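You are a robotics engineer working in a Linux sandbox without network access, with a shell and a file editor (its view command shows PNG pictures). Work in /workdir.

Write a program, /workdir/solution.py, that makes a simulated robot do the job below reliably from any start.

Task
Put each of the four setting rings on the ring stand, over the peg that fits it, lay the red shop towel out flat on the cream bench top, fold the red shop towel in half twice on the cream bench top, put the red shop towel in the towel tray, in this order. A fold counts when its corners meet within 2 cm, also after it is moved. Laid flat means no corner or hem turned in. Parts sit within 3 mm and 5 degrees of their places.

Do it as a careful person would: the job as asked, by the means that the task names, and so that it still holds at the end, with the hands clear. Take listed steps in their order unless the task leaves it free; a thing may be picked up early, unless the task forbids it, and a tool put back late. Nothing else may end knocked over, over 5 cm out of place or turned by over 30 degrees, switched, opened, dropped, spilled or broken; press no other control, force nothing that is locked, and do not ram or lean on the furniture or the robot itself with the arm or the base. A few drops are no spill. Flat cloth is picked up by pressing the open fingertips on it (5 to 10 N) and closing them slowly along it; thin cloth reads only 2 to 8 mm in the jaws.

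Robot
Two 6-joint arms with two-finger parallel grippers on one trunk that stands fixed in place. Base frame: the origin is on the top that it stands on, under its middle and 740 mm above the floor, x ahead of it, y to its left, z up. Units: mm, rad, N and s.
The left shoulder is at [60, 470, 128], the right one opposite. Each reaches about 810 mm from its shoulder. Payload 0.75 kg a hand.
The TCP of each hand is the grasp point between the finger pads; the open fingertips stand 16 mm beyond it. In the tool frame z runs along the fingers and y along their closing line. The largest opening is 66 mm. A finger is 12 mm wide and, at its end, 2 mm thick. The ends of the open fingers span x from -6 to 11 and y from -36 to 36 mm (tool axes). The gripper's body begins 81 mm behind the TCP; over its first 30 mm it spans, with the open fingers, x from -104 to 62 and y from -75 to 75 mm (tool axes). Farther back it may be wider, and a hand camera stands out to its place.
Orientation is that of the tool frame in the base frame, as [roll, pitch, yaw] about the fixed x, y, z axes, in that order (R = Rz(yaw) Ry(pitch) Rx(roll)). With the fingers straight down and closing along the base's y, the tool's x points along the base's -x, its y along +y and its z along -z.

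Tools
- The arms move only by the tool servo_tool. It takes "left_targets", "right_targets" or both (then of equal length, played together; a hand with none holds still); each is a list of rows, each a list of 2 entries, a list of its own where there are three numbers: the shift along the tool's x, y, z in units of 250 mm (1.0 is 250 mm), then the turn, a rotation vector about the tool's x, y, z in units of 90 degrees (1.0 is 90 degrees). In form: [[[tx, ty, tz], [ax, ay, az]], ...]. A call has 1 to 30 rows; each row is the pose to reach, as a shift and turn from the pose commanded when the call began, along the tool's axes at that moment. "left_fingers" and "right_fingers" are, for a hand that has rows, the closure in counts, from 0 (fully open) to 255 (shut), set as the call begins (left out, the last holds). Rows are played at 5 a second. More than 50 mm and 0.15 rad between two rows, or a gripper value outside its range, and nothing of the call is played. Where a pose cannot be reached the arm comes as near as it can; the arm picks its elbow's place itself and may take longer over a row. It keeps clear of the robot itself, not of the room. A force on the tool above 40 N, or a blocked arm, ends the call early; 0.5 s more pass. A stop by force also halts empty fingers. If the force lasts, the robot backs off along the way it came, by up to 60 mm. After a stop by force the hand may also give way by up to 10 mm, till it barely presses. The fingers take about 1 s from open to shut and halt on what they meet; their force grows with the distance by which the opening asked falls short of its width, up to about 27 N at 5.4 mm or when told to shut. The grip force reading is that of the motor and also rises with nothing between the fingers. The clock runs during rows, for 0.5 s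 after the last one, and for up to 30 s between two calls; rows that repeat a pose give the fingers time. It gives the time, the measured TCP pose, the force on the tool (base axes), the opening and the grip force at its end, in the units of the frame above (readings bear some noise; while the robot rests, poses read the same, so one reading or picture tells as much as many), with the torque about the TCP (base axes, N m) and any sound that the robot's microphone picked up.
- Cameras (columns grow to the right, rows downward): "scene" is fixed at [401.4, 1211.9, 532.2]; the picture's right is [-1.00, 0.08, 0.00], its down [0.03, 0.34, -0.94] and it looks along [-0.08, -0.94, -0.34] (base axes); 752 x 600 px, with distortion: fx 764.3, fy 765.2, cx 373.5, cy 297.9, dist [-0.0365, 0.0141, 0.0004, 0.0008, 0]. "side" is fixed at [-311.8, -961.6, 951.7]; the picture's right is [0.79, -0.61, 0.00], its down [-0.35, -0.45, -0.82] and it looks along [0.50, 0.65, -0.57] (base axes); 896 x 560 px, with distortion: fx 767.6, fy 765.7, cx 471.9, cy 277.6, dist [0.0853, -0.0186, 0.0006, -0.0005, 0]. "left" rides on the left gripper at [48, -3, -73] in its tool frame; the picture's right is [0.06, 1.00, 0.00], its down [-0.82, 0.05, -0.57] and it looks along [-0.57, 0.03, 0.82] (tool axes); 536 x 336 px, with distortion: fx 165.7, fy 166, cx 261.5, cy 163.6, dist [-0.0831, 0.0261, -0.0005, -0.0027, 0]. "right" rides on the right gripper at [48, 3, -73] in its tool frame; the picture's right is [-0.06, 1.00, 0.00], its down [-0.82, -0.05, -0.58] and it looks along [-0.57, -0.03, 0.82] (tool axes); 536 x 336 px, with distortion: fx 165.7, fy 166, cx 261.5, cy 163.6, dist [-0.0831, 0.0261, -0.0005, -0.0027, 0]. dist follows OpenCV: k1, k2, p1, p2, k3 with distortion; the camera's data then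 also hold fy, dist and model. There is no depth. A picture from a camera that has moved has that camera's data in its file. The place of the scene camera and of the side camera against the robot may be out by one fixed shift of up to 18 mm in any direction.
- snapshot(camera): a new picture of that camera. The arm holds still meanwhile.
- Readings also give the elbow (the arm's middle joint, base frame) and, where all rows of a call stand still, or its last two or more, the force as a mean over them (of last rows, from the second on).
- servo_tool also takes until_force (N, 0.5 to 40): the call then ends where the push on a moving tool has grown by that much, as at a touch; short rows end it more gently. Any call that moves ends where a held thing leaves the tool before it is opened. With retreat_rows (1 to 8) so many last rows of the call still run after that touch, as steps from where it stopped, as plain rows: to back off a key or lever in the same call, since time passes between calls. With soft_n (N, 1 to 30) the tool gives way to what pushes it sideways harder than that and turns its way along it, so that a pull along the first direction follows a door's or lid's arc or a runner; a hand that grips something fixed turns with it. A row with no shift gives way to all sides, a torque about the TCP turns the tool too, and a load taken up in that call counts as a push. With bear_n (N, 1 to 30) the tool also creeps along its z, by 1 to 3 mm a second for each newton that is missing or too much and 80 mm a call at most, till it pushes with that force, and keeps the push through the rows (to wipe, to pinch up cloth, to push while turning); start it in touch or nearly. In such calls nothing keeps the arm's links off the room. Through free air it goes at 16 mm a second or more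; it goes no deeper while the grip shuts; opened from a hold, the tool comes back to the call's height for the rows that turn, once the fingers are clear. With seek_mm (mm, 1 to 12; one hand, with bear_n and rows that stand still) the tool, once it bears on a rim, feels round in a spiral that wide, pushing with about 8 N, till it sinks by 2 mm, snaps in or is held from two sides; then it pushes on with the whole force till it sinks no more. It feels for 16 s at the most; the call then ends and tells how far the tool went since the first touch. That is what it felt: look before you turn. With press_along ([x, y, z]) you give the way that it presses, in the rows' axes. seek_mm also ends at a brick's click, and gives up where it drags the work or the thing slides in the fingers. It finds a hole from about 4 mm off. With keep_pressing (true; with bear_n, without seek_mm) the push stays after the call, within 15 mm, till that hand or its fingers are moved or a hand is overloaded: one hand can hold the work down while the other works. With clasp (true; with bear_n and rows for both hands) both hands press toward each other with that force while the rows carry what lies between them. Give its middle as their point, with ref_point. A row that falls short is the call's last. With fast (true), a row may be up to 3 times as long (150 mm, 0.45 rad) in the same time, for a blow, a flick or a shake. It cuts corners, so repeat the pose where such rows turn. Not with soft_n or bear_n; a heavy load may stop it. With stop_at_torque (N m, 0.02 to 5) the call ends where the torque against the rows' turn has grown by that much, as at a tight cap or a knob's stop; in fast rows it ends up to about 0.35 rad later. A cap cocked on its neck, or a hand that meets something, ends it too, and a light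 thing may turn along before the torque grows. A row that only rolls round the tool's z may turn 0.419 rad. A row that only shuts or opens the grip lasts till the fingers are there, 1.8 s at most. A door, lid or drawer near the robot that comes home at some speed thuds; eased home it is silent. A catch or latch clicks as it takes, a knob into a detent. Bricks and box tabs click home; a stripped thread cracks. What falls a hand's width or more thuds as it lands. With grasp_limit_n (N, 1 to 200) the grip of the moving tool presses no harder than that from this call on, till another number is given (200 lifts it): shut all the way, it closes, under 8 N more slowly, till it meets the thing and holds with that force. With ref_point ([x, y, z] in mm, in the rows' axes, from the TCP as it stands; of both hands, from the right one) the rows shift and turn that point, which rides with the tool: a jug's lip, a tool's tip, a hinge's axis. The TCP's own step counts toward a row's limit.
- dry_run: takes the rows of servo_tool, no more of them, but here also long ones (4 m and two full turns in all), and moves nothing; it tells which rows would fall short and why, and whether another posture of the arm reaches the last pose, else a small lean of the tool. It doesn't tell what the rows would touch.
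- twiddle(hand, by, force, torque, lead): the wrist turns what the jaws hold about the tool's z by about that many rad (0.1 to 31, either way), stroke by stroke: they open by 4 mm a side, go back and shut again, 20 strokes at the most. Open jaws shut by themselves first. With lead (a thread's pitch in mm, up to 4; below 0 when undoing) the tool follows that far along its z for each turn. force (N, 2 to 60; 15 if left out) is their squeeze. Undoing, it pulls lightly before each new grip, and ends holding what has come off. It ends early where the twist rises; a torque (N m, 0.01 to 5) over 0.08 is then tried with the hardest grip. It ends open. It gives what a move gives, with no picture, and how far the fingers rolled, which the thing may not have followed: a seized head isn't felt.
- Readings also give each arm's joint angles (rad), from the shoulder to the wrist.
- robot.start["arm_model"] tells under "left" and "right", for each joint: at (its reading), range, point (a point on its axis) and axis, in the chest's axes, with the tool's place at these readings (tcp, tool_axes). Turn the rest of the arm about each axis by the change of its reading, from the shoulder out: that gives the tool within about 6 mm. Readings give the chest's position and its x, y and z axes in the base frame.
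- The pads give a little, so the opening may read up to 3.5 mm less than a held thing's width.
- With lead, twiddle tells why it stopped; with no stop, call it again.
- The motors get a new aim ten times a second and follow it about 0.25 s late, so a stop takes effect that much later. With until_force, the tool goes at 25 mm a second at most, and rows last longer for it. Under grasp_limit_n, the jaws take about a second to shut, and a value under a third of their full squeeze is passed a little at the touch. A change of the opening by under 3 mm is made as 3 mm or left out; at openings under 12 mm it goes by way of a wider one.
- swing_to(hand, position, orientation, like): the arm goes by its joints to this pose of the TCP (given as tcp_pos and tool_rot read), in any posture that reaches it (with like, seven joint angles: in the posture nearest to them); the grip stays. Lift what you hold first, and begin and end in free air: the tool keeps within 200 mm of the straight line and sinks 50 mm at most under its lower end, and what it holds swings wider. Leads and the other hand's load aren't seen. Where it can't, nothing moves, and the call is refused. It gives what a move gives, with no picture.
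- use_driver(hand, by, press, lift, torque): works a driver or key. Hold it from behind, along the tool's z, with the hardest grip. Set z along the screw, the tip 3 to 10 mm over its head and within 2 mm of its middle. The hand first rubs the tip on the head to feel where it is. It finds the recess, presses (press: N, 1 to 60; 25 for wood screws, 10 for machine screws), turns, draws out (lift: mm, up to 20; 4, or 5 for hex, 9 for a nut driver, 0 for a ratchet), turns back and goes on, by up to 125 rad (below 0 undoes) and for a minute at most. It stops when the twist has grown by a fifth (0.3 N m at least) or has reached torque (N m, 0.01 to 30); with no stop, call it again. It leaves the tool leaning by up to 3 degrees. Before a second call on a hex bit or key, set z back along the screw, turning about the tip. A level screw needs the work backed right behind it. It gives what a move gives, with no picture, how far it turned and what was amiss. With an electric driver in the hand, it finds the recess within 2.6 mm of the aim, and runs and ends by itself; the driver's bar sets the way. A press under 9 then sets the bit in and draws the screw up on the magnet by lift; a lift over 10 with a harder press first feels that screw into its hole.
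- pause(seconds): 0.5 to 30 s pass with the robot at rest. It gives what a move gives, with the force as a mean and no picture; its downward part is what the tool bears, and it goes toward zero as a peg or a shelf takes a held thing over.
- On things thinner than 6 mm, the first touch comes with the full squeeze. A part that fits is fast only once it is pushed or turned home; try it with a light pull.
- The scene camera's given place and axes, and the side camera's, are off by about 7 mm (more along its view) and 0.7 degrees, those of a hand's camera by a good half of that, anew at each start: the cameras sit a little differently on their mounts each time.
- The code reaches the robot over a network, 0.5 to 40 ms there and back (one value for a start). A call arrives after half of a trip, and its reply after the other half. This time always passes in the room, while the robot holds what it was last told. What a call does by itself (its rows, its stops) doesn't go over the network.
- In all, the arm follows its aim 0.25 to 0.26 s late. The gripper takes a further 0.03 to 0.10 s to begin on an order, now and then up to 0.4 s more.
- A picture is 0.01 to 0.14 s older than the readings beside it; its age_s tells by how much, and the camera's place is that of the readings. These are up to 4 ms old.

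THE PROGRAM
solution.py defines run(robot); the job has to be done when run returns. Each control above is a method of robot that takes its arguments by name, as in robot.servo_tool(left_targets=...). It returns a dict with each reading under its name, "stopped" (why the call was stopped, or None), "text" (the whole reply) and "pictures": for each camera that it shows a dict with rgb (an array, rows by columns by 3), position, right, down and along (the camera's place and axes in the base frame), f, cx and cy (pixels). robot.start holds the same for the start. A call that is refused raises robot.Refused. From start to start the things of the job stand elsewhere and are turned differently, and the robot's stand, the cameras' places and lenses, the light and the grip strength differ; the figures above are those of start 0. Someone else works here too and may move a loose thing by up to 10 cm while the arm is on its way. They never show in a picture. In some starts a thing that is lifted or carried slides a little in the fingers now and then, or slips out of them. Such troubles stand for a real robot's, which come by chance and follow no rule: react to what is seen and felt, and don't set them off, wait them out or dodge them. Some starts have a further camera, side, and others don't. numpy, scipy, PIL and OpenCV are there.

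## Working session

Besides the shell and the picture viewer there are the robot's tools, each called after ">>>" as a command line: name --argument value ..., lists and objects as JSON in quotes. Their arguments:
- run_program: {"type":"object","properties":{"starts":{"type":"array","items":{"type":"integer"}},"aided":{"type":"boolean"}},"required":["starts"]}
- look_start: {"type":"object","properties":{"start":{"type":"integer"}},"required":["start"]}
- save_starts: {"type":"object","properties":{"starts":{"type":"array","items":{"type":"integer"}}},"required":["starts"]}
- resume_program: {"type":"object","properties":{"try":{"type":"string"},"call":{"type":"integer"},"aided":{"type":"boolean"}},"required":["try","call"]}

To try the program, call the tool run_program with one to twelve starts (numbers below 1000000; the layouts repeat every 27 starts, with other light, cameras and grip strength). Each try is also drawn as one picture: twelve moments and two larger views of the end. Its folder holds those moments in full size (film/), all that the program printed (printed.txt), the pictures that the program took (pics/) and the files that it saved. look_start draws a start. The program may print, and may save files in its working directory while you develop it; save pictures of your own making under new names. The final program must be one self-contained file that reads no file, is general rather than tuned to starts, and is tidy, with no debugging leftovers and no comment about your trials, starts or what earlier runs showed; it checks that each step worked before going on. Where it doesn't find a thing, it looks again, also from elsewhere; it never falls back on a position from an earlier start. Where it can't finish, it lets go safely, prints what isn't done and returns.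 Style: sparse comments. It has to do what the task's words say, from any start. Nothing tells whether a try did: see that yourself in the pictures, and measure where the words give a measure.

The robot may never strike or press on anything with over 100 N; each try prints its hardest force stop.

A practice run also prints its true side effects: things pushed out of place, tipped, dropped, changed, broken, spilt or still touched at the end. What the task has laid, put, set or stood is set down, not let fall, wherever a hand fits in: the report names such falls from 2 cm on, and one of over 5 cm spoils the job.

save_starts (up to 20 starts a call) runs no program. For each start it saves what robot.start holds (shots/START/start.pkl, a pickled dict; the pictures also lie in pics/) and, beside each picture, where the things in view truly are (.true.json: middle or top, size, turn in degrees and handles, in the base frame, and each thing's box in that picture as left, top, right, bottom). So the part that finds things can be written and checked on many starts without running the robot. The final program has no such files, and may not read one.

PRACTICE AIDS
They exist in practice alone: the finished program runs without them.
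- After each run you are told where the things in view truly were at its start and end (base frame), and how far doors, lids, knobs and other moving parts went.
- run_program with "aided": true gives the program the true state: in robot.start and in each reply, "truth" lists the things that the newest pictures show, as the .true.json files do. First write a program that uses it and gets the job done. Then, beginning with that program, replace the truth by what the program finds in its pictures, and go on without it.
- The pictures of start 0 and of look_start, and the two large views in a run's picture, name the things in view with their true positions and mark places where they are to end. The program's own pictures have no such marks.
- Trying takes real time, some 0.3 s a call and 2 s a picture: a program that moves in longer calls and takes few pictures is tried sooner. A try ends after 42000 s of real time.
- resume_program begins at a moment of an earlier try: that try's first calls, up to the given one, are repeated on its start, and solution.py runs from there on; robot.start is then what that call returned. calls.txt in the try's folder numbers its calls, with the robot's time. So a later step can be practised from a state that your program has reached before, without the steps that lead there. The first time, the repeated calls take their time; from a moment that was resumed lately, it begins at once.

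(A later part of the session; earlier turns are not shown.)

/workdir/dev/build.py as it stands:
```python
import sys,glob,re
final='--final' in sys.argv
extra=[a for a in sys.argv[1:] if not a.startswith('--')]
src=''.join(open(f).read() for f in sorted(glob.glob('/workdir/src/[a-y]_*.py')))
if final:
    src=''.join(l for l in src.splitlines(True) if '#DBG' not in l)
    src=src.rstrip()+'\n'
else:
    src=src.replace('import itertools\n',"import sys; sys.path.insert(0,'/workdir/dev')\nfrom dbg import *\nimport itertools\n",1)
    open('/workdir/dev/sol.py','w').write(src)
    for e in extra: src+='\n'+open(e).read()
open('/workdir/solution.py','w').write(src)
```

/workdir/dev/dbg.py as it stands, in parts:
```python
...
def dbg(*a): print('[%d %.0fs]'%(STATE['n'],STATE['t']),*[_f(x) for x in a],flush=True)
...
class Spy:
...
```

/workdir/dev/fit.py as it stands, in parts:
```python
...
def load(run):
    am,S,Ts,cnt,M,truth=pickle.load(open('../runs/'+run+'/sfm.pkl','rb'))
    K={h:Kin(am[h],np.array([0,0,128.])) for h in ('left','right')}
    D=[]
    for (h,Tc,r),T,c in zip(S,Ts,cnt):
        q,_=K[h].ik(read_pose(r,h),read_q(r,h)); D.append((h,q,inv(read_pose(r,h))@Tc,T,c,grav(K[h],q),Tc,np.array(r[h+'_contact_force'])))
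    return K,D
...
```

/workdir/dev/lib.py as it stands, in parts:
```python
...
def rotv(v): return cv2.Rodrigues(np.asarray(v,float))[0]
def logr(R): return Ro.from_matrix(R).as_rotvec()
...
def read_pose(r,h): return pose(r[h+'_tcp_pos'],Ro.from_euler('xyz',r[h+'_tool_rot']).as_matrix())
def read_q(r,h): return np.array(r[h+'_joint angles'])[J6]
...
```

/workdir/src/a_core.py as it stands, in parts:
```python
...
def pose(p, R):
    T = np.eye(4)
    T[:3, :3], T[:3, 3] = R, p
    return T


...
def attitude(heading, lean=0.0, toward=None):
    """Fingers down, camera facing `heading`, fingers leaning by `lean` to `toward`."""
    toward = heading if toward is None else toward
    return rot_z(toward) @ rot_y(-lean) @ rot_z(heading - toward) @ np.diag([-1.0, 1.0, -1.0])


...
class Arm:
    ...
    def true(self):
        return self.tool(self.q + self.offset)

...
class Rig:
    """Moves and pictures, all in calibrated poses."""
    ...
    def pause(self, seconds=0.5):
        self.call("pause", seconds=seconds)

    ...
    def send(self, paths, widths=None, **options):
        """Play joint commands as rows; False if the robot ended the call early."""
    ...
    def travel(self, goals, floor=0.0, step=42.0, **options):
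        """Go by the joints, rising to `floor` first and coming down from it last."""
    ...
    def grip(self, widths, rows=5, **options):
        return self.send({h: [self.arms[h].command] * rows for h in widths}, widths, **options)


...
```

>>> run_program --starts '[0,1,2,3,4,5,6,7,8,9,10,15]' --aided true

```text
start 0: the program ran to its end; ended at 160 s after 119 calls; force stops 0; side effects: none; picture: runs/005_start0/film.png
truly, at the start (base frame, mm): ring stand middle [487.0, 239.0, 21.0], turned 158.0 degrees; tiny setting ring middle [488.0, 97.0, 8.0], turned 14.0 degrees; small setting ring middle [294.0, -151.0, 8.0], turned 102.0 degrees; middle setting ring middle [648.0, -409.0, 8.0], turned -145.0 degrees; large setting ring middle [569.0, -43.0, 8.0], turned 83.0 degrees; red shop towel middle [337.0, 360.0, 19.0], its own corners [[314.0, 357.0, 1.0], [277.0, 303.0, 15.0], [287.0, 283.0, 11.0], [408.0, 411.0, 1.0]], 25% lying open; cream bench top top [335.0, 30.0, 0.0], turned -90.0 degrees; towel tray top [320.0, -320.0, 4.0], turned -90.0 degrees; towel tray middle [320.0, -320.0, 15.0], turned -90.0 degrees
truly, at the end (base frame, mm): ring stand middle [487.0, 239.0, 21.0], turned 158.0 degrees; tiny setting ring middle [488.0, 97.0, 8.0], turned 14.0 degrees; small setting ring middle [294.0, -151.0, 8.0], turned 102.0 degrees; middle setting ring middle [648.0, -409.0, 8.0], turned -145.0 degrees; large setting ring middle [569.0, -43.0, 8.0], turned 83.0 degrees; red shop towel middle [337.0, 360.0, 19.0], its own corners [[314.0, 357.0, 1.0], [277.0, 303.0, 15.0], [287.0, 283.0, 11.0], [408.0, 411.0, 1.0]], 25% lying open; cream bench top top [335.0, 30.0, 0.0], turned -90.0 degrees; towel tray top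 [320.0, -320.0, 4.0], turned -90.0 degrees; towel tray middle [320.0, -320.0, 15.0], turned -90.0 degrees
[66 74s] calib 28 4640 median 0.42 good 0.94
[66 74s] calib 14 5446 median 0.41 good 0.96
[66 74s] calib 4 5424 median 0.40 good 0.95
[66 74s] across 2456 [[ 24.82   3.94  -7.57  -7.17 -39.15  -2.63  -2.57  -4.46   4.27  -1.27   1.04   0.89]
 [-26.29   0.57   6.18  11.92  37.22   1.16   5.73   1.56  -2.35  -3.     1.56   0.89]]
True 11.069020249
[73 95s] settle 4.22 False 6 2.70
[76 102s] settle 0.46 True 0 0.46
[85 115s] settle 3.92 False 6 1.59
[94 128s] settle 3.42 False 6 2.32
[103 141s] settle 2.32 True 6 0.79
[111 150s] settle 4.41 False 6 1.55
[118 160s] settle 2.45 True 5 0.37

start 1: the program ran to its end; ended at 176 s after 126 calls; force stops 0; side effects: none; picture: runs/005_start1/film.png
truly, at the start (base frame, mm): ring stand middle [521.0, 296.0, 21.0], turned 118.0 degrees; tiny setting ring middle [547.0, -1.0, 8.0], turned -171.0 degrees; small setting ring middle [665.0, -152.0, 8.0], turned 128.0 degrees; middle setting ring middle [455.0, -119.0, 8.0], turned 163.0 degrees; large setting ring middle [490.0, 90.0, 8.0], turned -60.0 degrees; red shop towel middle [338.0, 380.0, 18.0], its own corners [[318.0, 374.0, 1.0], [287.0, 315.0, 20.0], [287.0, 292.0, 12.0], [400.0, 445.0, 1.0]], 24% lying open; cream bench top top [335.0, 30.0, 0.0], turned -90.0 degrees; towel tray top [320.0, -320.0, 4.0], turned -90.0 degrees; towel tray middle [320.0, -320.0, 15.0], turned -90.0 degrees
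truly, at the end (base frame, mm): ring stand middle [521.0, 296.0, 21.0], turned 118.0 degrees; tiny setting ring middle [547.0, -1.0, 8.0], turned -171.0 degrees; small setting ring middle [665.0, -152.0, 8.0], turned 128.0 degrees; middle setting ring middle [455.0, -119.0, 8.0], turned 163.0 degrees; large setting ring middle [490.0, 90.0, 8.0], turned -60.0 degrees; red shop towel middle [338.0, 380.0, 18.0], its own corners [[318.0, 374.0, 1.0], [287.0, 315.0, 20.0], [287.0, 292.0, 12.0], [400.0, 445.0, 1.0]], 24% lying open; cream bench top top [335.0, 30.0, 0.0], turned -90.0 degrees; towel tray top [320.0, -320.0, 4.0], turned -90.0 degrees; towel tray middle [320.0, -320.0, 15.0], turned -90.0 degrees
[66 77s] calib 28 3466 median 0.45 good 0.93
[66 77s] calib 14 5257 median 0.45 good 0.94
[66 77s] calib 4 5301 median 0.45 good 0.94
[66 77s] across 2462 [[  40.25    9.69   -4.53 -110.15  -41.46   -4.09    0.62   -2.53   -5.74   -3.96   -1.99   -1.34]
 [ -13.84   -3.86    3.85   31.05  -15.19   55.18    2.85    0.01    2.58    3.55    1.97    2.32]]
True 10.520214009
[73 99s] settle 5.48 False 6 2.42
[82 114s] settle 3.85 False 6 2.54
[91 129s] settle 2.82 False 6 1.70
[100 143s] settle 3.11 True 6 0.94
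[109 155s] settle 2.88 False 6 1.41
[117 165s] settle 3.17 True 6 0.87
[125 176s] settle 1.58 True 6 1.04

start 2: the program ran to its end; ended at 159 s after 113 calls; force stops 0; side effects: none; picture: runs/005_start2/film.png
truly, at the start (base frame, mm): ring stand middle [343.0, 215.0, 21.0], turned 80.0 degrees; tiny setting ring middle [316.0, -70.0, 8.0], turned 58.0 degrees; small setting ring middle [495.0, -452.0, 8.0], turned 78.0 degrees; middle setting ring middle [520.0, -140.0, 8.0], turned 68.0 degrees; large setting ring middle [466.0, 15.0, 8.0], turned 126.0 degrees; red shop towel middle [325.0, 430.0, 17.0], its own corners [[296.0, 432.0, 1.0], [257.0, 374.0, 25.0], [294.0, 389.0, 15.0], [389.0, 520.0, 1.0]], 29% lying open; cream bench top top [285.0, 80.0, 0.0], turned -90.0 degrees; towel tray top [270.0, -270.0, 4.0], turned -90.0 degrees; towel tray middle [270.0, -270.0, 15.0], turned -90.0 degrees
truly, at the end (base frame, mm): ring stand middle [343.0, 215.0, 21.0], turned 80.0 degrees; tiny setting ring middle [316.0, -70.0, 8.0], turned 58.0 degrees; small setting ring middle [495.0, -452.0, 8.0], turned 78.0 degrees; middle setting ring middle [520.0, -140.0, 8.0], turned 68.0 degrees; large setting ring middle [466.0, 15.0, 8.0], turned 126.0 degrees; red shop towel middle [325.0, 430.0, 17.0], its own corners [[296.0, 432.0, 1.0], [257.0, 374.0, 25.0], [294.0, 389.0, 15.0], [389.0, 520.0, 1.0]], 29% lying open; cream bench top top [285.0, 80.0, 0.0], turned -90.0 degrees; towel tray top [270.0, -270.0, 4.0], turned -90.0 degrees; towel tray middle [270.0, -270.0, 15.0], turned -90.0 degrees
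[66 79s] calib 28 2693 median 0.50 good 0.92
[66 79s] calib 14 3376 median 0.48 good 0.92
[66 79s] calib 4 3472 median 0.50 good 0.93
[66 79s] across 1493 [[ -0.42   1.7   -4.07  27.08 -22.5   -6.2   -0.24   3.03  -6.68  -6.03   0.89   0.75]
 [ -1.29   2.2    9.68 -14.86 -13.18 -24.59   0.02  -1.45  -7.06  -1.81   6.84   4.34]]
True 9.450488823
[73 99s] settle 3.78 False 6 1.49
[82 112s] settle 3.35 True 6 1.10
[90 124s] settle 2.02 True 5 0.22
[99 138s] settle 4.00 False 6 1.46
[105 148s] settle 2.63 True 3 0.25
[109 153s] settle 0.96 True 2 0.49
[112 159s] settle 3.35 True 1 0.34

start 3: the program ran to its end; ended at 169 s after 123 calls; force stops 0; side effects: none; picture: runs/005_start3/film.png
truly, at the start (base frame, mm): ring stand middle [570.0, 260.0, 21.0], turned 19.0 degrees; tiny setting ring middle [351.0, 41.0, 8.0], turned 4.0 degrees; small setting ring middle [543.0, -434.0, 8.0], turned 14.0 degrees; middle setting ring middle [579.0, -7.0, 8.0], turned 16.0 degrees; large setting ring middle [450.0, 118.0, 8.0], turned -154.0 degrees; red shop towel middle [306.0, 360.0, 16.0], its own corners [[279.0, 352.0, 1.0], [255.0, 291.0, 19.0], [257.0, 308.0, 21.0], [370.0, 458.0, 1.0]], 26% lying open; cream bench top top [335.0, 30.0, 0.0], turned -90.0 degrees; towel tray top [320.0, -320.0, 4.0], turned -90.0 degrees; towel tray middle [320.0, -320.0, 15.0], turned -90.0 degrees
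truly, at the end (base frame, mm): ring stand middle [570.0, 260.0, 21.0], turned 19.0 degrees; tiny setting ring middle [351.0, 41.0, 8.0], turned 4.0 degrees; small setting ring middle [543.0, -434.0, 8.0], turned 14.0 degrees; middle setting ring middle [579.0, -7.0, 8.0], turned 16.0 degrees; large setting ring middle [450.0, 118.0, 8.0], turned -154.0 degrees; red shop towel middle [306.0, 360.0, 16.0], its own corners [[279.0, 352.0, 1.0], [255.0, 291.0, 19.0], [257.0, 308.0, 21.0], [370.0, 458.0, 1.0]], 26% lying open; cream bench top top [335.0, 30.0, 0.0], turned -90.0 degrees; towel tray top [320.0, -320.0, 4.0], turned -90.0 degrees; towel tray middle [320.0, -320.0, 15.0], turned -90.0 degrees
[66 77s] calib 28 4139 median 0.43 good 0.97
[66 77s] calib 14 5410 median 0.40 good 0.98
[66 77s] calib 4 5377 median 0.40 good 0.97
[66 77s] across 2515 [[-13.61  -4.69   2.65  39.97  -0.67  26.35   0.18  -0.93  -0.41  -4.04   1.95   0.87]
 [ -4.93   0.62   0.33  19.25  -1.51  -2.63  -2.21   0.74  -6.74  -2.23   2.42   1.74]]
True 10.52995578
[73 98s] settle 2.32 True 6 1.05
[82 112s] settle 3.91 False 6 1.34
[91 125s] settle 5.16 False 6 2.07
[100 139s] settle 2.56 True 6 1.05
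[109 152s] settle 3.76 True 6 0.60
[114 158s] settle 3.86 True 3 0.39
[122 169s] settle 0.77 False 6 1.54

start 4: the program ran to its end; ended at 168 s after 123 calls; force stops 0; side effects: none; picture: runs/005_start4/film.png
truly, at the start (base frame, mm): ring stand middle [560.0, 264.0, 21.0], turned -152.0 degrees; tiny setting ring middle [477.0, -7.0, 8.0], turned 144.0 degrees; small setting ring middle [543.0, -361.0, 8.0], turned -165.0 degrees; middle setting ring middle [651.0, -282.0, 8.0], turned 96.0 degrees; large setting ring middle [498.0, -98.0, 8.0], turned 33.0 degrees; red shop towel middle [349.0, 376.0, 18.0], its own corners [[330.0, 380.0, 1.0], [271.0, 357.0, 18.0], [290.0, 329.0, 11.0], [439.0, 419.0, 1.0]], 27% lying open; cream bench top top [335.0, 30.0, 0.0], turned -90.0 degrees; towel tray top [320.0, -320.0, 4.0], turned -90.0 degrees; towel tray middle [320.0, -320.0, 15.0], turned -90.0 degrees
truly, at the end (base frame, mm): ring stand middle [560.0, 264.0, 21.0], turned -152.0 degrees; tiny setting ring middle [477.0, -7.0, 8.0], turned 144.0 degrees; small setting ring middle [543.0, -361.0, 8.0], turned -165.0 degrees; middle setting ring middle [651.0, -282.0, 8.0], turned 96.0 degrees; large setting ring middle [498.0, -98.0, 8.0], turned 33.0 degrees; red shop towel middle [349.0, 376.0, 18.0], its own corners [[330.0, 380.0, 1.0], [271.0, 357.0, 18.0], [290.0, 329.0, 11.0], [439.0, 419.0, 1.0]], 27% lying open; cream bench top top [335.0, 30.0, 0.0], turned -90.0 degrees; towel tray top [320.0, -320.0, 4.0], turned -90.0 degrees; towel tray middle [320.0, -320.0, 15.0], turned -90.0 degrees
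[66 76s] calib 28 4148 median 0.36 good 0.97
[66 76s] calib 14 5869 median 0.35 good 0.97
[66 76s] calib 4 5879 median 0.33 good 0.97
[66 76s] across 2801 [[ -3.95  -2.08  10.   -18.83 -11.87 -51.53   4.18  -3.52   1.81  -9.34   0.46   1.15]
 [ -5.89  -3.26   1.83  52.54 -42.47  39.64  -0.3   -4.4   -3.44   8.62   2.1    2.24]]
True 11.174350784
[73 98s] settle 2.24 False 6 1.71
[82 112s] settle 1.07 True 6 0.67
[90 123s] settle 2.15 True 5 0.34
[99 137s] settle 1.25 False 6 3.77
[106 147s] settle 2.94 True 4 0.58
[114 157s] settle 4.48 False 6 1.41
[122 168s] settle 2.41 False 6 1.33

start 5: the program ran to its end; ended at 164 s after 121 calls; force stops 0; side effects: none; picture: runs/005_start5/film.png
truly, at the start (base frame, mm): ring stand middle [425.0, 207.0, 21.0], turned -159.0 degrees; tiny setting ring middle [403.0, 1.0, 8.0], turned -90.0 degrees; small setting ring middle [614.0, -466.0, 8.0], turned 121.0 degrees; middle setting ring middle [622.0, -362.0, 8.0], turned -3.0 degrees; large setting ring middle [412.0, -120.0, 8.0], turned 74.0 degrees; red shop towel middle [343.0, 358.0, 15.0], its own corners [[314.0, 357.0, 1.0], [281.0, 300.0, 24.0], [309.0, 297.0, 8.0], [411.0, 414.0, 1.0]], 30% lying open; cream bench top top [335.0, 30.0, 0.0], turned -90.0 degrees; towel tray top [320.0, -320.0, 4.0], turned -90.0 degrees; towel tray middle [320.0, -320.0, 15.0], turned -90.0 degrees
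truly, at the end (base frame, mm): ring stand middle [425.0, 207.0, 21.0], turned -159.0 degrees; tiny setting ring middle [403.0, 1.0, 8.0], turned -90.0 degrees; small setting ring middle [614.0, -466.0, 8.0], turned 121.0 degrees; middle setting ring middle [622.0, -362.0, 8.0], turned -3.0 degrees; large setting ring middle [412.0, -120.0, 8.0], turned 74.0 degrees; red shop towel middle [343.0, 358.0, 15.0], its own corners [[314.0, 357.0, 1.0], [281.0, 300.0, 24.0], [309.0, 297.0, 8.0], [411.0, 414.0, 1.0]], 30% lying open; cream bench top top [335.0, 30.0, 0.0], turned -90.0 degrees; towel tray top [320.0, -320.0, 4.0], turned -90.0 degrees; towel tray middle [320.0, -320.0, 15.0], turned -90.0 degrees
[66 75s] calib 28 3506 median 0.40 good 0.95
[66 75s] calib 14 4357 median 0.37 good 0.97
[66 75s] calib 4 4306 median 0.36 good 0.97
[66 75s] across 1982 [[  8.7   -0.69   6.44 -33.9    8.44 -27.52   0.31  -3.31   0.16  -0.68   7.13   5.53]
 [ -6.06   0.6    1.26  29.73   2.2  -12.84  -2.94   0.66   2.45  -7.3    0.65   0.34]]
True 10.108119868
[73 97s] settle 5.55 False 6 1.25
[82 111s] settle 1.93 False 6 3.61
[91 124s] settle 6.32 False 6 5.56
[100 137s] settle 3.14 False 6 2.33
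[106 146s] settle 3.59 True 3 0.56
[114 155s] settle 1.20 True 6 0.72
[120 164s] settle 3.27 True 4 0.46

start 6: the program ran to its end; ended at 157 s after 121 calls; force stops 0; side effects: none; picture: runs/005_start6/film.png
truly, at the start (base frame, mm): ring stand middle [407.0, 264.0, 21.0], turned 170.0 degrees; tiny setting ring middle [563.0, 35.0, 8.0], turned 156.0 degrees; small setting ring middle [543.0, -308.0, 8.0], turned 19.0 degrees; middle setting ring middle [477.0, -393.0, 8.0], turned -75.0 degrees; large setting ring middle [412.0, 128.0, 8.0], turned 100.0 degrees; red shop towel middle [273.0, 484.0, 19.0], its own corners [[248.0, 470.0, 1.0], [203.0, 436.0, 18.0], [216.0, 447.0, 22.0], [316.0, 568.0, 1.0]], 25% lying open; cream bench top top [285.0, 80.0, 0.0], turned -90.0 degrees; towel tray top [270.0, -270.0, 4.0], turned -90.0 degrees; towel tray middle [270.0, -270.0, 15.0], turned -90.0 degrees
truly, at the end (base frame, mm): ring stand middle [407.0, 264.0, 21.0], turned 170.0 degrees; tiny setting ring middle [563.0, 35.0, 8.0], turned 156.0 degrees; small setting ring middle [543.0, -308.0, 8.0], turned 19.0 degrees; middle setting ring middle [477.0, -393.0, 8.0], turned -75.0 degrees; large setting ring middle [412.0, 128.0, 8.0], turned 100.0 degrees; red shop towel middle [273.0, 484.0, 19.0], its own corners [[248.0, 470.0, 1.0], [203.0, 436.0, 18.0], [216.0, 447.0, 22.0], [316.0, 568.0, 1.0]], 25% lying open; cream bench top top [285.0, 80.0, 0.0], turned -90.0 degrees; towel tray top [270.0, -270.0, 4.0], turned -90.0 degrees; towel tray middle [270.0, -270.0, 15.0], turned -90.0 degrees
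[66 73s] calib 28 1985 median 0.51 good 0.90
[66 73s] calib 14 3326 median 0.44 good 0.94
[66 73s] calib 4 3299 median 0.42 good 0.94
[66 73s] across 1344 [[ -5.82  -1.99   1.86  53.68 -19.28  35.15  -4.75  -0.07  -6.4   -2.11   1.95   0.9 ]
 [  3.17   4.15  -4.25 -46.62  44.25 -69.67   3.44  -0.13   2.75   1.92   6.42   3.05]]
True 9.495695278
[73 93s] settle 2.95 True 6 0.97
[82 107s] settle 7.63 False 6 1.51
[91 118s] settle 3.41 True 6 0.98
[100 131s] settle 3.17 False 6 1.30
[109 143s] settle 6.11 False 6 1.23
[117 152s] settle 1.65 False 6 2.15
[120 158s] settle 4.28 True 1 0.44

start 7: the program ran to its end; ended at 165 s after 123 calls; force stops 0; side effects: none; picture: runs/005_start7/film.png
truly, at the start (base frame, mm): ring stand middle [527.0, 318.0, 21.0], turned 86.0 degrees; tiny setting ring middle [417.0, 4.0, 8.0], turned 16.0 degrees; small setting ring middle [631.0, -111.0, 8.0], turned 122.0 degrees; middle setting ring middle [618.0, -465.0, 8.0], turned -24.0 degrees; large setting ring middle [552.0, -157.0, 8.0], turned 102.0 degrees; red shop towel middle [273.0, 329.0, 19.0], its own corners [[255.0, 321.0, 1.0], [223.0, 259.0, 10.0], [207.0, 273.0, 7.0], [371.0, 427.0, 4.0]], 22% lying open; cream bench top top [335.0, 30.0, 0.0], turned -90.0 degrees; towel tray top [320.0, -320.0, 4.0], turned -90.0 degrees; towel tray middle [320.0, -320.0, 15.0], turned -90.0 degrees
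truly, at the end (base frame, mm): ring stand middle [527.0, 318.0, 21.0], turned 86.0 degrees; tiny setting ring middle [417.0, 4.0, 8.0], turned 16.0 degrees; small setting ring middle [631.0, -111.0, 8.0], turned 122.0 degrees; middle setting ring middle [618.0, -465.0, 8.0], turned -24.0 degrees; large setting ring middle [552.0, -157.0, 8.0], turned 102.0 degrees; red shop towel middle [273.0, 329.0, 19.0], its own corners [[255.0, 321.0, 1.0], [223.0, 259.0, 10.0], [207.0, 273.0, 7.0], [371.0, 427.0, 4.0]], 22% lying open; cream bench top top [335.0, 30.0, 0.0], turned -90.0 degrees; towel tray top [320.0, -320.0, 4.0], turned -90.0 degrees; towel tray middle [320.0, -320.0, 15.0], turned -90.0 degrees
[66 74s] calib 28 3448 median 0.44 good 0.92
[66 74s] calib 14 4770 median 0.40 good 0.95
[66 74s] calib 4 4699 median 0.39 good 0.95
[66 74s] across 2113 [[ 22.81   6.   -13.93 -26.09 -40.01   6.4    1.83  -2.88   9.86  -0.19  -6.4   -4.67]
 [  2.85   4.95  -5.15 -54.39  16.99 -80.13   2.27   2.71  -3.53  -1.5    5.52   2.24]]
True 10.277260588999999
[73 96s] settle 2.35 False 6 1.91
[82 110s] settle 1.48 False 6 1.34
[91 123s] settle 5.93 True 6 1.15
[100 136s] settle 4.77 False 6 1.23
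[109 148s] settle 4.97 False 6 5.70
[117 158s] settle 3.07 True 6 1.14
[122 165s] settle 1.61 True 3 0.44

start 8: the program ran to its end; ended at 149 s after 109 calls; force stops 0; side effects: none; picture: runs/005_start8/film.png
truly, at the start (base frame, mm): ring stand middle [382.0, 253.0, 21.0], turned -151.0 degrees; tiny setting ring middle [386.0, 92.0, 8.0], turned -64.0 degrees; small setting ring middle [516.0, -115.0, 8.0], turned 130.0 degrees; middle setting ring middle [606.0, -106.0, 8.0], turned -152.0 degrees; large setting ring middle [476.0, -310.0, 8.0], turned -149.0 degrees; red shop towel middle [272.0, 496.0, 17.0], its own corners [[258.0, 473.0, 1.0], [224.0, 427.0, 17.0], [219.0, 413.0, 21.0], [330.0, 612.0, 1.0]], 23% lying open; cream bench top top [285.0, 80.0, 0.0], turned -90.0 degrees; towel tray top [270.0, -270.0, 4.0], turned -90.0 degrees; towel tray middle [270.0, -270.0, 15.0], turned -90.0 degrees
truly, at the end (base frame, mm): ring stand middle [382.0, 253.0, 21.0], turned -151.0 degrees; tiny setting ring middle [386.0, 92.0, 8.0], turned -64.0 degrees; small setting ring middle [516.0, -115.0, 8.0], turned 130.0 degrees; middle setting ring middle [606.0, -106.0, 8.0], turned -152.0 degrees; large setting ring middle [476.0, -310.0, 8.0], turned -149.0 degrees; red shop towel middle [272.0, 496.0, 17.0], its own corners [[258.0, 473.0, 1.0], [224.0, 427.0, 17.0], [219.0, 413.0, 21.0], [330.0, 612.0, 1.0]], 23% lying open; cream bench top top [285.0, 80.0, 0.0], turned -90.0 degrees; towel tray top [270.0, -270.0, 4.0], turned -90.0 degrees; towel tray middle [270.0, -270.0, 15.0], turned -90.0 degrees
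[66 75s] calib 28 4246 median 0.37 good 0.97
[66 75s] calib 14 4954 median 0.34 good 0.98
[66 75s] calib 4 4841 median 0.35 good 0.97
[66 75s] across 2262 [[ 13.18  -2.6    3.72 -18.59 -27.34  25.91  -0.28   1.36   5.1   -1.68  -1.89  -1.82]
 [-15.62  -3.62  10.21  30.75  -9.48 -24.98  -0.31   0.31   4.5   -0.7   -3.42  -2.88]]
True 10.013706447999999
[73 95s] settle 2.40 True 6 0.92
[82 110s] settle 3.11 True 6 0.33
[91 124s] settle 3.42 False 6 3.71
[96 132s] settle 1.97 True 2 0.45
[104 142s] settle 1.68 True 5 0.59
[106 145s] settle 0.58 True 0 0.58
[108 149s] settle 0.44 True 0 0.44

start 9: the program ran to its end; ended at 164 s after 122 calls; force stops 0; side effects: none; picture: runs/005_start9/film.png
truly, at the start (base frame, mm): ring stand middle [608.0, 155.0, 21.0], turned 114.0 degrees; tiny setting ring middle [588.0, -255.0, 8.0], turned 43.0 degrees; small setting ring middle [675.0, -354.0, 8.0], turned -114.0 degrees; middle setting ring middle [523.0, -487.0, 8.0], turned 120.0 degrees; large setting ring middle [344.0, -44.0, 8.0], turned 178.0 degrees; red shop towel middle [306.0, 323.0, 17.0], its own corners [[290.0, 316.0, 1.0], [248.0, 265.0, 19.0], [254.0, 259.0, 17.0], [340.0, 444.0, 1.0]], 25% lying open; cream bench top top [335.0, -70.0, 0.0], turned -90.0 degrees; towel tray top [320.0, -420.0, 4.0], turned -90.0 degrees; towel tray middle [320.0, -420.0, 15.0], turned -90.0 degrees
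truly, at the end (base frame, mm): ring stand middle [608.0, 155.0, 21.0], turned 114.0 degrees; tiny setting ring middle [588.0, -255.0, 8.0], turned 43.0 degrees; small setting ring middle [675.0, -354.0, 8.0], turned -114.0 degrees; middle setting ring middle [523.0, -487.0, 8.0], turned 120.0 degrees; large setting ring middle [344.0, -44.0, 8.0], turned 178.0 degrees; red shop towel middle [306.0, 323.0, 17.0], its own corners [[290.0, 316.0, 1.0], [248.0, 265.0, 19.0], [254.0, 259.0, 17.0], [340.0, 444.0, 1.0]], 25% lying open; cream bench top top [335.0, -70.0, 0.0], turned -90.0 degrees; towel tray top [320.0, -420.0, 4.0], turned -90.0 degrees; towel tray middle [320.0, -420.0, 15.0], turned -90.0 degrees
[66 76s] calib 28 2854 median 0.54 good 0.88
[66 76s] calib 14 4188 median 0.56 good 0.88
[66 76s] calib 4 4345 median 0.55 good 0.88
[66 76s] across 1725 [[-13.41  -1.     6.79   2.65  -1.16   6.    -0.68  -4.12   3.48  -8.22   0.53   0.28]
 [-17.9   -6.9   -1.98  87.79 -33.31 -68.4    1.28  -1.11   1.2   -4.11   0.51  -1.  ]]
True 10.354784407
[73 96s] settle 2.79 False 6 1.37
[82 109s] settle 2.92 False 6 1.56
[87 116s] settle 1.26 True 2 0.46
[96 129s] settle 2.59 True 6 0.54
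[105 143s] settle 4.68 False 6 1.33
[113 152s] settle 3.68 False 6 2.79
[121 164s] settle 6.19 False 6 1.90

start 10: the program ran to its end; ended at 156 s after 118 calls; force stops 0; side effects: none; picture: runs/005_start10/film.png
truly, at the start (base frame, mm): ring stand middle [523.0, 306.0, 21.0], turned 7.0 degrees; tiny setting ring middle [628.0, -235.0, 8.0], turned -108.0 degrees; small setting ring middle [564.0, -315.0, 8.0], turned 28.0 degrees; middle setting ring middle [498.0, -215.0, 8.0], turned 88.0 degrees; large setting ring middle [581.0, -113.0, 8.0], turned 62.0 degrees; red shop towel middle [303.0, 429.0, 20.0], its own corners [[286.0, 424.0, 1.0], [237.0, 378.0, 16.0], [253.0, 390.0, 19.0], [338.0, 532.0, 1.0]], 22% lying open; cream bench top top [335.0, 30.0, 0.0], turned -90.0 degrees; towel tray top [320.0, -320.0, 4.0], turned -90.0 degrees; towel tray middle [320.0, -320.0, 15.0], turned -90.0 degrees
truly, at the end (base frame, mm): ring stand middle [523.0, 306.0, 21.0], turned 7.0 degrees; tiny setting ring middle [628.0, -235.0, 8.0], turned -108.0 degrees; small setting ring middle [564.0, -315.0, 8.0], turned 28.0 degrees; middle setting ring middle [498.0, -215.0, 8.0], turned 88.0 degrees; large setting ring middle [581.0, -113.0, 8.0], turned 62.0 degrees; red shop towel middle [303.0, 429.0, 20.0], its own corners [[286.0, 424.0, 1.0], [237.0, 378.0, 16.0], [253.0, 390.0, 19.0], [338.0, 532.0, 1.0]], 22% lying open; cream bench top top [335.0, 30.0, 0.0], turned -90.0 degrees; towel tray top [320.0, -320.0, 4.0], turned -90.0 degrees; towel tray middle [320.0, -320.0, 15.0], turned -90.0 degrees
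[66 74s] calib 28 3793 median 0.38 good 0.96
[66 74s] calib 14 4385 median 0.36 good 0.96
[66 74s] calib 4 4487 median 0.36 good 0.96
[66 74s] across 2020 [[-11.29  -3.03   1.78  28.51  13.86  -4.64   0.67   2.54  -1.46  -2.46   3.02   2.18]
 [ -8.54  -3.14   6.44  27.25  -5.05 -44.96   3.16   1.72   6.69  -6.78  -3.62  -3.54]]
True 10.072007413000001
[73 94s] settle 2.48 False 6 1.73
[82 107s] settle 3.63 True 6 0.75
[88 116s] settle 1.85 True 3 0.32
[97 129s] settle 2.96 True 6 0.99
[106 141s] settle 1.78 True 6 0.96
[114 150s] settle 0.78 False 6 2.57
[117 156s] settle 0.99 True 1 0.37

start 15: the program ran to its end; ended at 154 s after 112 calls; force stops 0; side effects: none; picture: runs/005_start15/film.png
truly, at the start (base frame, mm): ring stand middle [294.0, 37.0, 21.0], turned 118.0 degrees; tiny setting ring middle [432.0, 148.0, 8.0], turned 42.0 degrees; small setting ring middle [487.0, -57.0, 8.0], turned 115.0 degrees; middle setting ring middle [557.0, -210.0, 8.0], turned -77.0 degrees; large setting ring middle [508.0, -344.0, 8.0], turned -176.0 degrees; red shop towel middle [280.0, 382.0, 17.0], its own corners [[258.0, 382.0, 1.0], [204.0, 349.0, 18.0], [221.0, 331.0, 17.0], [372.0, 470.0, 1.0]], 27% lying open; cream bench top top [335.0, 30.0, 0.0], turned -90.0 degrees; towel tray top [320.0, -320.0, 4.0], turned -90.0 degrees; towel tray middle [320.0, -320.0, 15.0], turned -90.0 degrees
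truly, at the end (base frame, mm): ring stand middle [294.0, 37.0, 21.0], turned 118.0 degrees; tiny setting ring middle [432.0, 148.0, 8.0], turned 42.0 degrees; small setting ring middle [487.0, -57.0, 8.0], turned 115.0 degrees; middle setting ring middle [557.0, -210.0, 8.0], turned -77.0 degrees; large setting ring middle [508.0, -344.0, 8.0], turned -176.0 degrees; red shop towel middle [280.0, 382.0, 17.0], its own corners [[258.0, 382.0, 1.0], [204.0, 349.0, 18.0], [221.0, 331.0, 17.0], [372.0, 470.0, 1.0]], 27% lying open; cream bench top top [335.0, 30.0, 0.0], turned -90.0 degrees; towel tray top [320.0, -320.0, 4.0], turned -90.0 degrees; towel tray middle [320.0, -320.0, 15.0], turned -90.0 degrees
[66 76s] calib 28 1562 median 0.48 good 0.94
[66 76s] calib 14 2172 median 0.45 good 0.94
[66 76s] calib 4 2153 median 0.44 good 0.93
[66 76s] across 767 [[-14.14   3.04  -4.16  -3.03  54.96 -18.15   4.02   2.83   1.51  -1.44   2.43   1.89]
 [ 22.44  -0.73   0.93 -22.74 -22.9   41.06  -2.66   3.83  -7.25  -5.11   0.76   1.44]]
True 8.267624824
[69 91s] settle 0.93 True 2 0.24
[76 103s] settle 2.31 True 4 0.51
[85 117s] settle 1.73 True 6 0.92
[92 127s] settle 1.74 True 4 0.59
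[100 139s] settle 1.32 True 5 0.36
[108 149s] settle 5.33 True 6 0.81
[111 154s] settle 1.50 True 1 0.42
```

```bash
cd /workdir; for f in runs/005*/printed.txt; do echo $f; cat $f | cut -c1-200; done | head -120
```

```text
runs/005_start0/printed.txt
[66 74s] calib 28 4640 median 0.42 good 0.94
[66 74s] calib 14 5446 median 0.41 good 0.96
[66 74s] calib 4 5424 median 0.40 good 0.95
[66 74s] across 2456 [[ 24.82   3.94  -7.57  -7.17 -39.15  -2.63  -2.57  -4.46   4.27  -1.27   1.04   0.89]
 [-26.29   0.57   6.18  11.92  37.22   1.16   5.73   1.56  -2.35  -3.     1.56   0.89]]
True 11.069020249
[73 95s] settle 4.22 False 6 2.70
[76 102s] settle 0.46 True 0 0.46
[85 115s] settle 3.92 False 6 1.59
[94 128s] settle 3.42 False 6 2.32
[103 141s] settle 2.32 True 6 0.79
[111 150s] settle 4.41 False 6 1.55
[118 160s] settle 2.45 True 5 0.37
runs/005_start1/printed.txt
[66 77s] calib 28 3466 median 0.45 good 0.93
[66 77s] calib 14 5257 median 0.45 good 0.94
[66 77s] calib 4 5301 median 0.45 good 0.94
[66 77s] across 2462 [[  40.25    9.69   -4.53 -110.15  -41.46   -4.09    0.62   -2.53   -5.74   -3.96   -1.99   -1.34]
 [ -13.84   -3.86    3.85   31.05  -15.19   55.18    2.85    0.01    2.58    3.55    1.97    2.32]]
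True 10.520214009
[73 99s] settle 5.48 False 6 2.42
[82 114s] settle 3.85 False 6 2.54
[91 129s] settle 2.82 False 6 1.70
[100 143s] settle 3.11 True 6 0.94
[109 155s] settle 2.88 False 6 1.41
[117 165s] settle 3.17 True 6 0.87
[125 176s] settle 1.58 True 6 1.04
runs/005_start10/printed.txt
[66 74s] calib 28 3793 median 0.38 good 0.96
[66 74s] calib 14 4385 median 0.36 good 0.96
[66 74s] calib 4 4487 median 0.36 good 0.96
[66 74s] across 2020 [[-11.29  -3.03   1.78  28.51  13.86  -4.64   0.67   2.54  -1.46  -2.46   3.02   2.18]
 [ -8.54  -3.14   6.44  27.25  -5.05 -44.96   3.16   1.72   6.69  -6.78  -3.62  -3.54]]
True 10.072007413000001
[73 94s] settle 2.48 False 6 1.73
[82 107s] settle 3.63 True 6 0.75
[88 116s] settle 1.85 True 3 0.32
[97 129s] settle 2.96 True 6 0.99
[106 141s] settle 1.78 True 6 0.96
[114 150s] settle 0.78 False 6 2.57
[117 156s] settle 0.99 True 1 0.37
runs/005_start15/printed.txt
[66 76s] calib 28 1562 median 0.48 good 0.94
[66 76s] calib 14 2172 median 0.45 good 0.94
[66 76s] calib 4 2153 median 0.44 good 0.93
[66 76s] across 767 [[-14.14   3.04  -4.16  -3.03  54.96 -18.15   4.02   2.83   1.51  -1.44   2.43   1.89]
 [ 22.44  -0.73   0.93 -22.74 -22.9   41.06  -2.66   3.83  -7.25  -5.11   0.76   1.44]]
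True 8.267624824
[69 91s] settle 0.93 True 2 0.24
[76 103s] settle 2.31 True 4 0.51
[85 117s] settle 1.73 True 6 0.92
[92 127s] settle 1.74 True 4 0.59
[100 139s] settle 1.32 True 5 0.36
[108 149s] settle 5.33 True 6 0.81
[111 154s] settle 1.50 True 1 0.42
runs/005_start2/printed.txt
[66 79s] calib 28 2693 median 0.50 good 0.92
[66 79s] calib 14 3376 median 0.48 good 0.92
[66 79s] calib 4 3472 median 0.50 good 0.93
[66 79s] across 1493 [[ -0.42   1.7   -4.07  27.08 -22.5   -6.2   -0.24   3.03  -6.68  -6.03   0.89   0.75]
 [ -1.29   2.2    9.68 -14.86 -13.18 -24.59   0.02  -1.45  -7.06  -1.81   6.84   4.34]]
True 9.450488823
[73 99s] settle 3.78 False 6 1.49
[82 112s] settle 3.35 True 6 1.10
[90 124s] settle 2.02 True 5 0.22
[99 138s] settle 4.00 False 6 1.46
[105 148s] settle 2.63 True 3 0.25
[109 153s] settle 0.96 True 2 0.49
[112 159s] settle 3.35 True 1 0.34
runs/005_start3/printed.txt
[66 77s] calib 28 4139 median 0.43 good 0.97
[66 77s] calib 14 5410 median 0.40 good 0.98
[66 77s] calib 4 5377 median 0.40 good 0.97
[66 77s] across 2515 [[-13.61  -4.69   2.65  39.97  -0.67  26.35   0.18  -0.93  -0.41  -4.04   1.95   0.87]
 [ -4.93   0.62   0.33  19.25  -1.51  -2.63  -2.21   0.74  -6.74  -2.23   2.42   1.74]]
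True 10.52995578
[73 98s] settle 2.32 True 6 1.05
[82 112s] settle 3.91 False 6 1.34
[91 125s] settle 5.16 False 6 2.07
[100 139s] settle 2.56 True 6 1.05
[109 152s] settle 3.76 True 6 0.60
[114 158s] settle 3.86 True 3 0.39
[122 169s] settle 0.77 False 6 1.54
runs/005_start4/printed.txt
[66 76s] calib 28 4148 median 0.36 good 0.97
[66 76s] calib 14 5869 median 0.35 good 0.97
[66 76s] calib 4 5879 median 0.33 good 0.97
[66 76s] across 2801 [[ -3.95  -2.08  10.   -18.83 -11.87 -51.53   4.18  -3.52   1.81  -9.34   0.46   1.15]
 [ -5.89  -3.26   1.83  52.54 -42.47  39.64  -0.3   -4.4   -3.44   8.62   2.1    2.24]]
True 11.174350784
[73 98s] settle 2.24 False 6 1.71
[82 112s] settle 1.07 True 6 0.67
[90 123s] settle 2.15 True 5 0.34
[99 137s] settle 1.25 False 6 3.77
[106 147s] settle 2.94 True 4 0.58
[114 157s] settle 4.48 False 6 1.41
[122 168s] settle 2.41 False 6 1.33
runs/005_start5/printed.txt
[66 75s] calib 28 3506 median 0.40 good 0.95
[66 75s] calib 14 4357 median 0.37 good 0.97
[66 75s] calib 4 4306 median 0.36 good 0.97
[66 75s] across 1982 [[  8.7   -0.69   6.44 -33.9    8.44 -27.52   0.31  -3.31   0.16  -0.68   7.13   5.53]
 [ -6.06   0.6    1.26  29.73   2.2  -12.84  -2.94   0.66   2.45  -7.3    0.65   0.34]]
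True 10.108119868
[73 97s] settle 5.55 False 6 1.25
[82 111s] settle 1.93 False 6 3.61
[91 124s] settle 6.32 False 6 5.56
[100 137s] settle 3.14 False 6 2.33
[106 146s] settle 3.59 True 3 0.56
[114 155s] settle 1.20 True 6 0.72
[120 164s] settle 3.27 True 4 0.46
runs/005_start6/printed.txt
[66 73s] calib 28 1985 median 0.51 good 0.90
[66 73s] calib 14 3326 median 0.44 good 0.94
[66 73s] calib 4 3299 median 0.42 good 0.94
[66 73s] across 1344 [[ -5.82  -1.99   1.86  53.68 -19.28  35.15  -4.75  -0.07  -6.4   -2.11   1.95   0.9 ]
 [  3.17   4.15  -4.25 -46.62  44.25 -69.67   3.44  -0.13   2.75   1.92   6.42   3.05]]
True 9.495695278
[73 93s] settle 2.95 True 6 0.97
```

```bash
cd /workdir/dev; sed -i "s|^def dbg(\*a): .*|def dbg(*a):\n    with open('log.txt','a') as f: print('[%d %.0fs]'%(STATE['n'],STATE['t']),*[_f(x) for x in a],file=f)|" dbg.py
cat > fit2.py <<'E'
from fit import *
for run in sys.argv[1:]:
    K,D=load(run)
    L=pickle.load(open('../runs/'+run+'/log.pkl','rb')); ex=[]; 
    for i,(n,k,r) in enumerate(L):
        if n=='note' and i+2<len(L) and L[i+1][0]=='pause':
            h=k['h']; rr=L[i+1][2]; qm,_=K[h].ik(read_pose(rr,h),read_q(rr,h)); qc,_=K[h].ik(k['cmd'],qm); q0,_=K[h].ik(read_pose(L[i-1][2],h),qm)
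            ex.append((qm-qc,qm-q0,L[i+2][2]['pictures'][h]['age_s']))
    D=[d for i,d in enumerate(D) if i not in (0,37)]
    mount={h:np.median([d[2] for d in D if d[0]==h],0) for h in K}
    prevq=[D[max(i-1,0)][1] for i in range(len(D))]
    for mode in range(5):
      def res(x,raw=False):
        o=[]
        for (h,q,_,T,c,g,Tc,F),(lag,creep,age),pq in zip(D,ex,prevq):
            p=x[4:4+18] if h=='left' else x[22:]
            dq=p[:6]*1e-3+p[12:18]*[0,np.tanh((q-pq)/0.02)*1e-3,lag*0.1,creep*age,0][mode]
            C=K[h].fk(q+dq)@mount[h]@pose(p[6:9],rotv(p[9:12]*1e-3))
            if mode==4: C=Tc@inv(mount[h]); C=K[h].fk(K[h].ik(C,q)[0]+dq)@mount[h]@pose(p[6:9],rotv(p[9:12]*1e-3))
            Rz=rotv([0,0,x[2]*1e-3]); pt=Rz@T[:3,3]*(1+x[3]*1e-3)+[x[0],x[1],0]
            e=np.r_[C[:3,3]-pt,logr(C[:3,:3]@(Rz@T[:3,:3]).T)*300]
            o.append(e if raw else e*min(1,c/300))
        if raw: return np.array(o)
        return np.r_[np.concatenate(o),x[:4]*0.002,x[4:]*np.tile([.02]*6+[.1]*3+[.1]*3+[.2]*6,2)]
      if mode==4: continue
      x=least_squares(res,np.zeros(40)).x; e=res(x,True)
      print(run,mode,'rms',e.std(0),x[16:22],x[34:40])
E
python3 fit2.py 004_start0 004_start18
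cd ..; cat > dev/x_set.py <<'E'
def run(robot):
    robot=Spy(robot); rig=Rig(robot); a=rig.arms['left']
    g=pose([450,180,120],attitude(-0.5)); rig.travel({'left':g})
    for k in range(6): rig.pause(); dbg('rest',(a.q-a.command)*1e3,a.true[:3,3]-g[:3,3])
    for k in range(6): rig.grip({'left':66},rows=2); dbg('still rows',(a.q-a.command)*1e3,a.true[:3,3]-g[:3,3])
    q0=a.command.copy()
    for j in (0,1,2,4):
        for d in [1]*10+[-1]*14:
            q=a.command.copy(); q[j]+=d*(0.002 if j!=1 else 0.004); rig.send({'left':[q,q]}); dbg(j,(a.command-q0)*1e3,(a.q-q0)*1e3)
E
python3 dev/build.py dev/x_set.py
```

```text
004_start0 0 rms [0.57 0.41 0.33 0.6  0.45 0.29] [-0.  0. -0.  0. -0.  0.] [0. 0. 0. 0. 0. 0.]
004_start0 1 rms [0.57 0.4  0.33 0.6  0.45 0.29] [-0.04  0.28  0.22  1.24  0.07 -0.11] [-0.15 -0.16 -0.02 -0.08  0.11  0.01]
004_start0 2 rms [0.57 0.41 0.32 0.6  0.45 0.29] [ 0.09 -0.26 -0.35  0.43 -0.2   0.08] [-0.25  0.04 -0.04  0.04 -0.18 -0.17]
004_start0 3 rms [0.57 0.41 0.33 0.6  0.44 0.28] [-0.61  0.25  0.25 -1.55 -0.21 -1.19] [ 0.05 -0.15  0.22 -0.55  0.02 -0.6 ]
004_start18 0 rms [0.44 0.4  0.63 0.52 0.46 0.3 ] [-0.  0. -0.  0.  0. -0.] [0. 0. 0. 0. 0. 0.]
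004_start18 1 rms [0.44 0.39 0.64 0.51 0.43 0.3 ] [ 0.15  0.38  0.42 -0.33  0.88 -0.26] [-0.08  0.04  0.22  1.09  0.13 -0.03]
004_start18 2 rms [0.45 0.39 0.61 0.51 0.42 0.31] [ 0.16  0.03 -0.63 -0.16 -1.54  0.  ] [-0.16 -0.02 -0.2   0.24 -0.25 -0.44]
004_start18 3 rms [0.44 0.39 0.62 0.52 0.45 0.3 ] [-0.43  0.9   1.49 -2.14  1.96 -1.21] [ 0.96 -0.83  1.25 -1.6  -0.12 -0.57]
```

>>> run_program --starts '[0]'

```text
start 0: the program ran to its end; ended at 102 s after 111 calls; force stops 0; side effects: none; picture: runs/006_start0/film.png
truly, at the start (base frame, mm): ring stand middle [487.0, 239.0, 21.0], turned 158.0 degrees; tiny setting ring middle [488.0, 97.0, 8.0], turned 14.0 degrees; small setting ring middle [294.0, -151.0, 8.0], turned 102.0 degrees; middle setting ring middle [648.0, -409.0, 8.0], turned -145.0 degrees; large setting ring middle [569.0, -43.0, 8.0], turned 83.0 degrees; red shop towel middle [337.0, 360.0, 19.0], its own corners [[314.0, 357.0, 1.0], [277.0, 303.0, 15.0], [287.0, 283.0, 11.0], [408.0, 411.0, 1.0]], 25% lying open; cream bench top top [335.0, 30.0, 0.0], turned -90.0 degrees; towel tray top [320.0, -320.0, 4.0], turned -90.0 degrees; towel tray middle [320.0, -320.0, 15.0], turned -90.0 degrees
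truly, at the end (base frame, mm): ring stand middle [487.0, 239.0, 21.0], turned 158.0 degrees; tiny setting ring middle [488.0, 97.0, 8.0], turned 14.0 degrees; small setting ring middle [294.0, -151.0, 8.0], turned 102.0 degrees; middle setting ring middle [648.0, -409.0, 8.0], turned -145.0 degrees; large setting ring middle [569.0, -43.0, 8.0], turned 83.0 degrees; red shop towel middle [337.0, 360.0, 19.0], its own corners [[314.0, 357.0, 1.0], [277.0, 303.0, 15.0], [287.0, 283.0, 11.0], [408.0, 411.0, 1.0]], 25% lying open; cream bench top top [335.0, 30.0, 0.0], turned -90.0 degrees; towel tray top [320.0, -320.0, 4.0], turned -90.0 degrees; towel tray middle [320.0, -320.0, 15.0], turned -90.0 degrees
```

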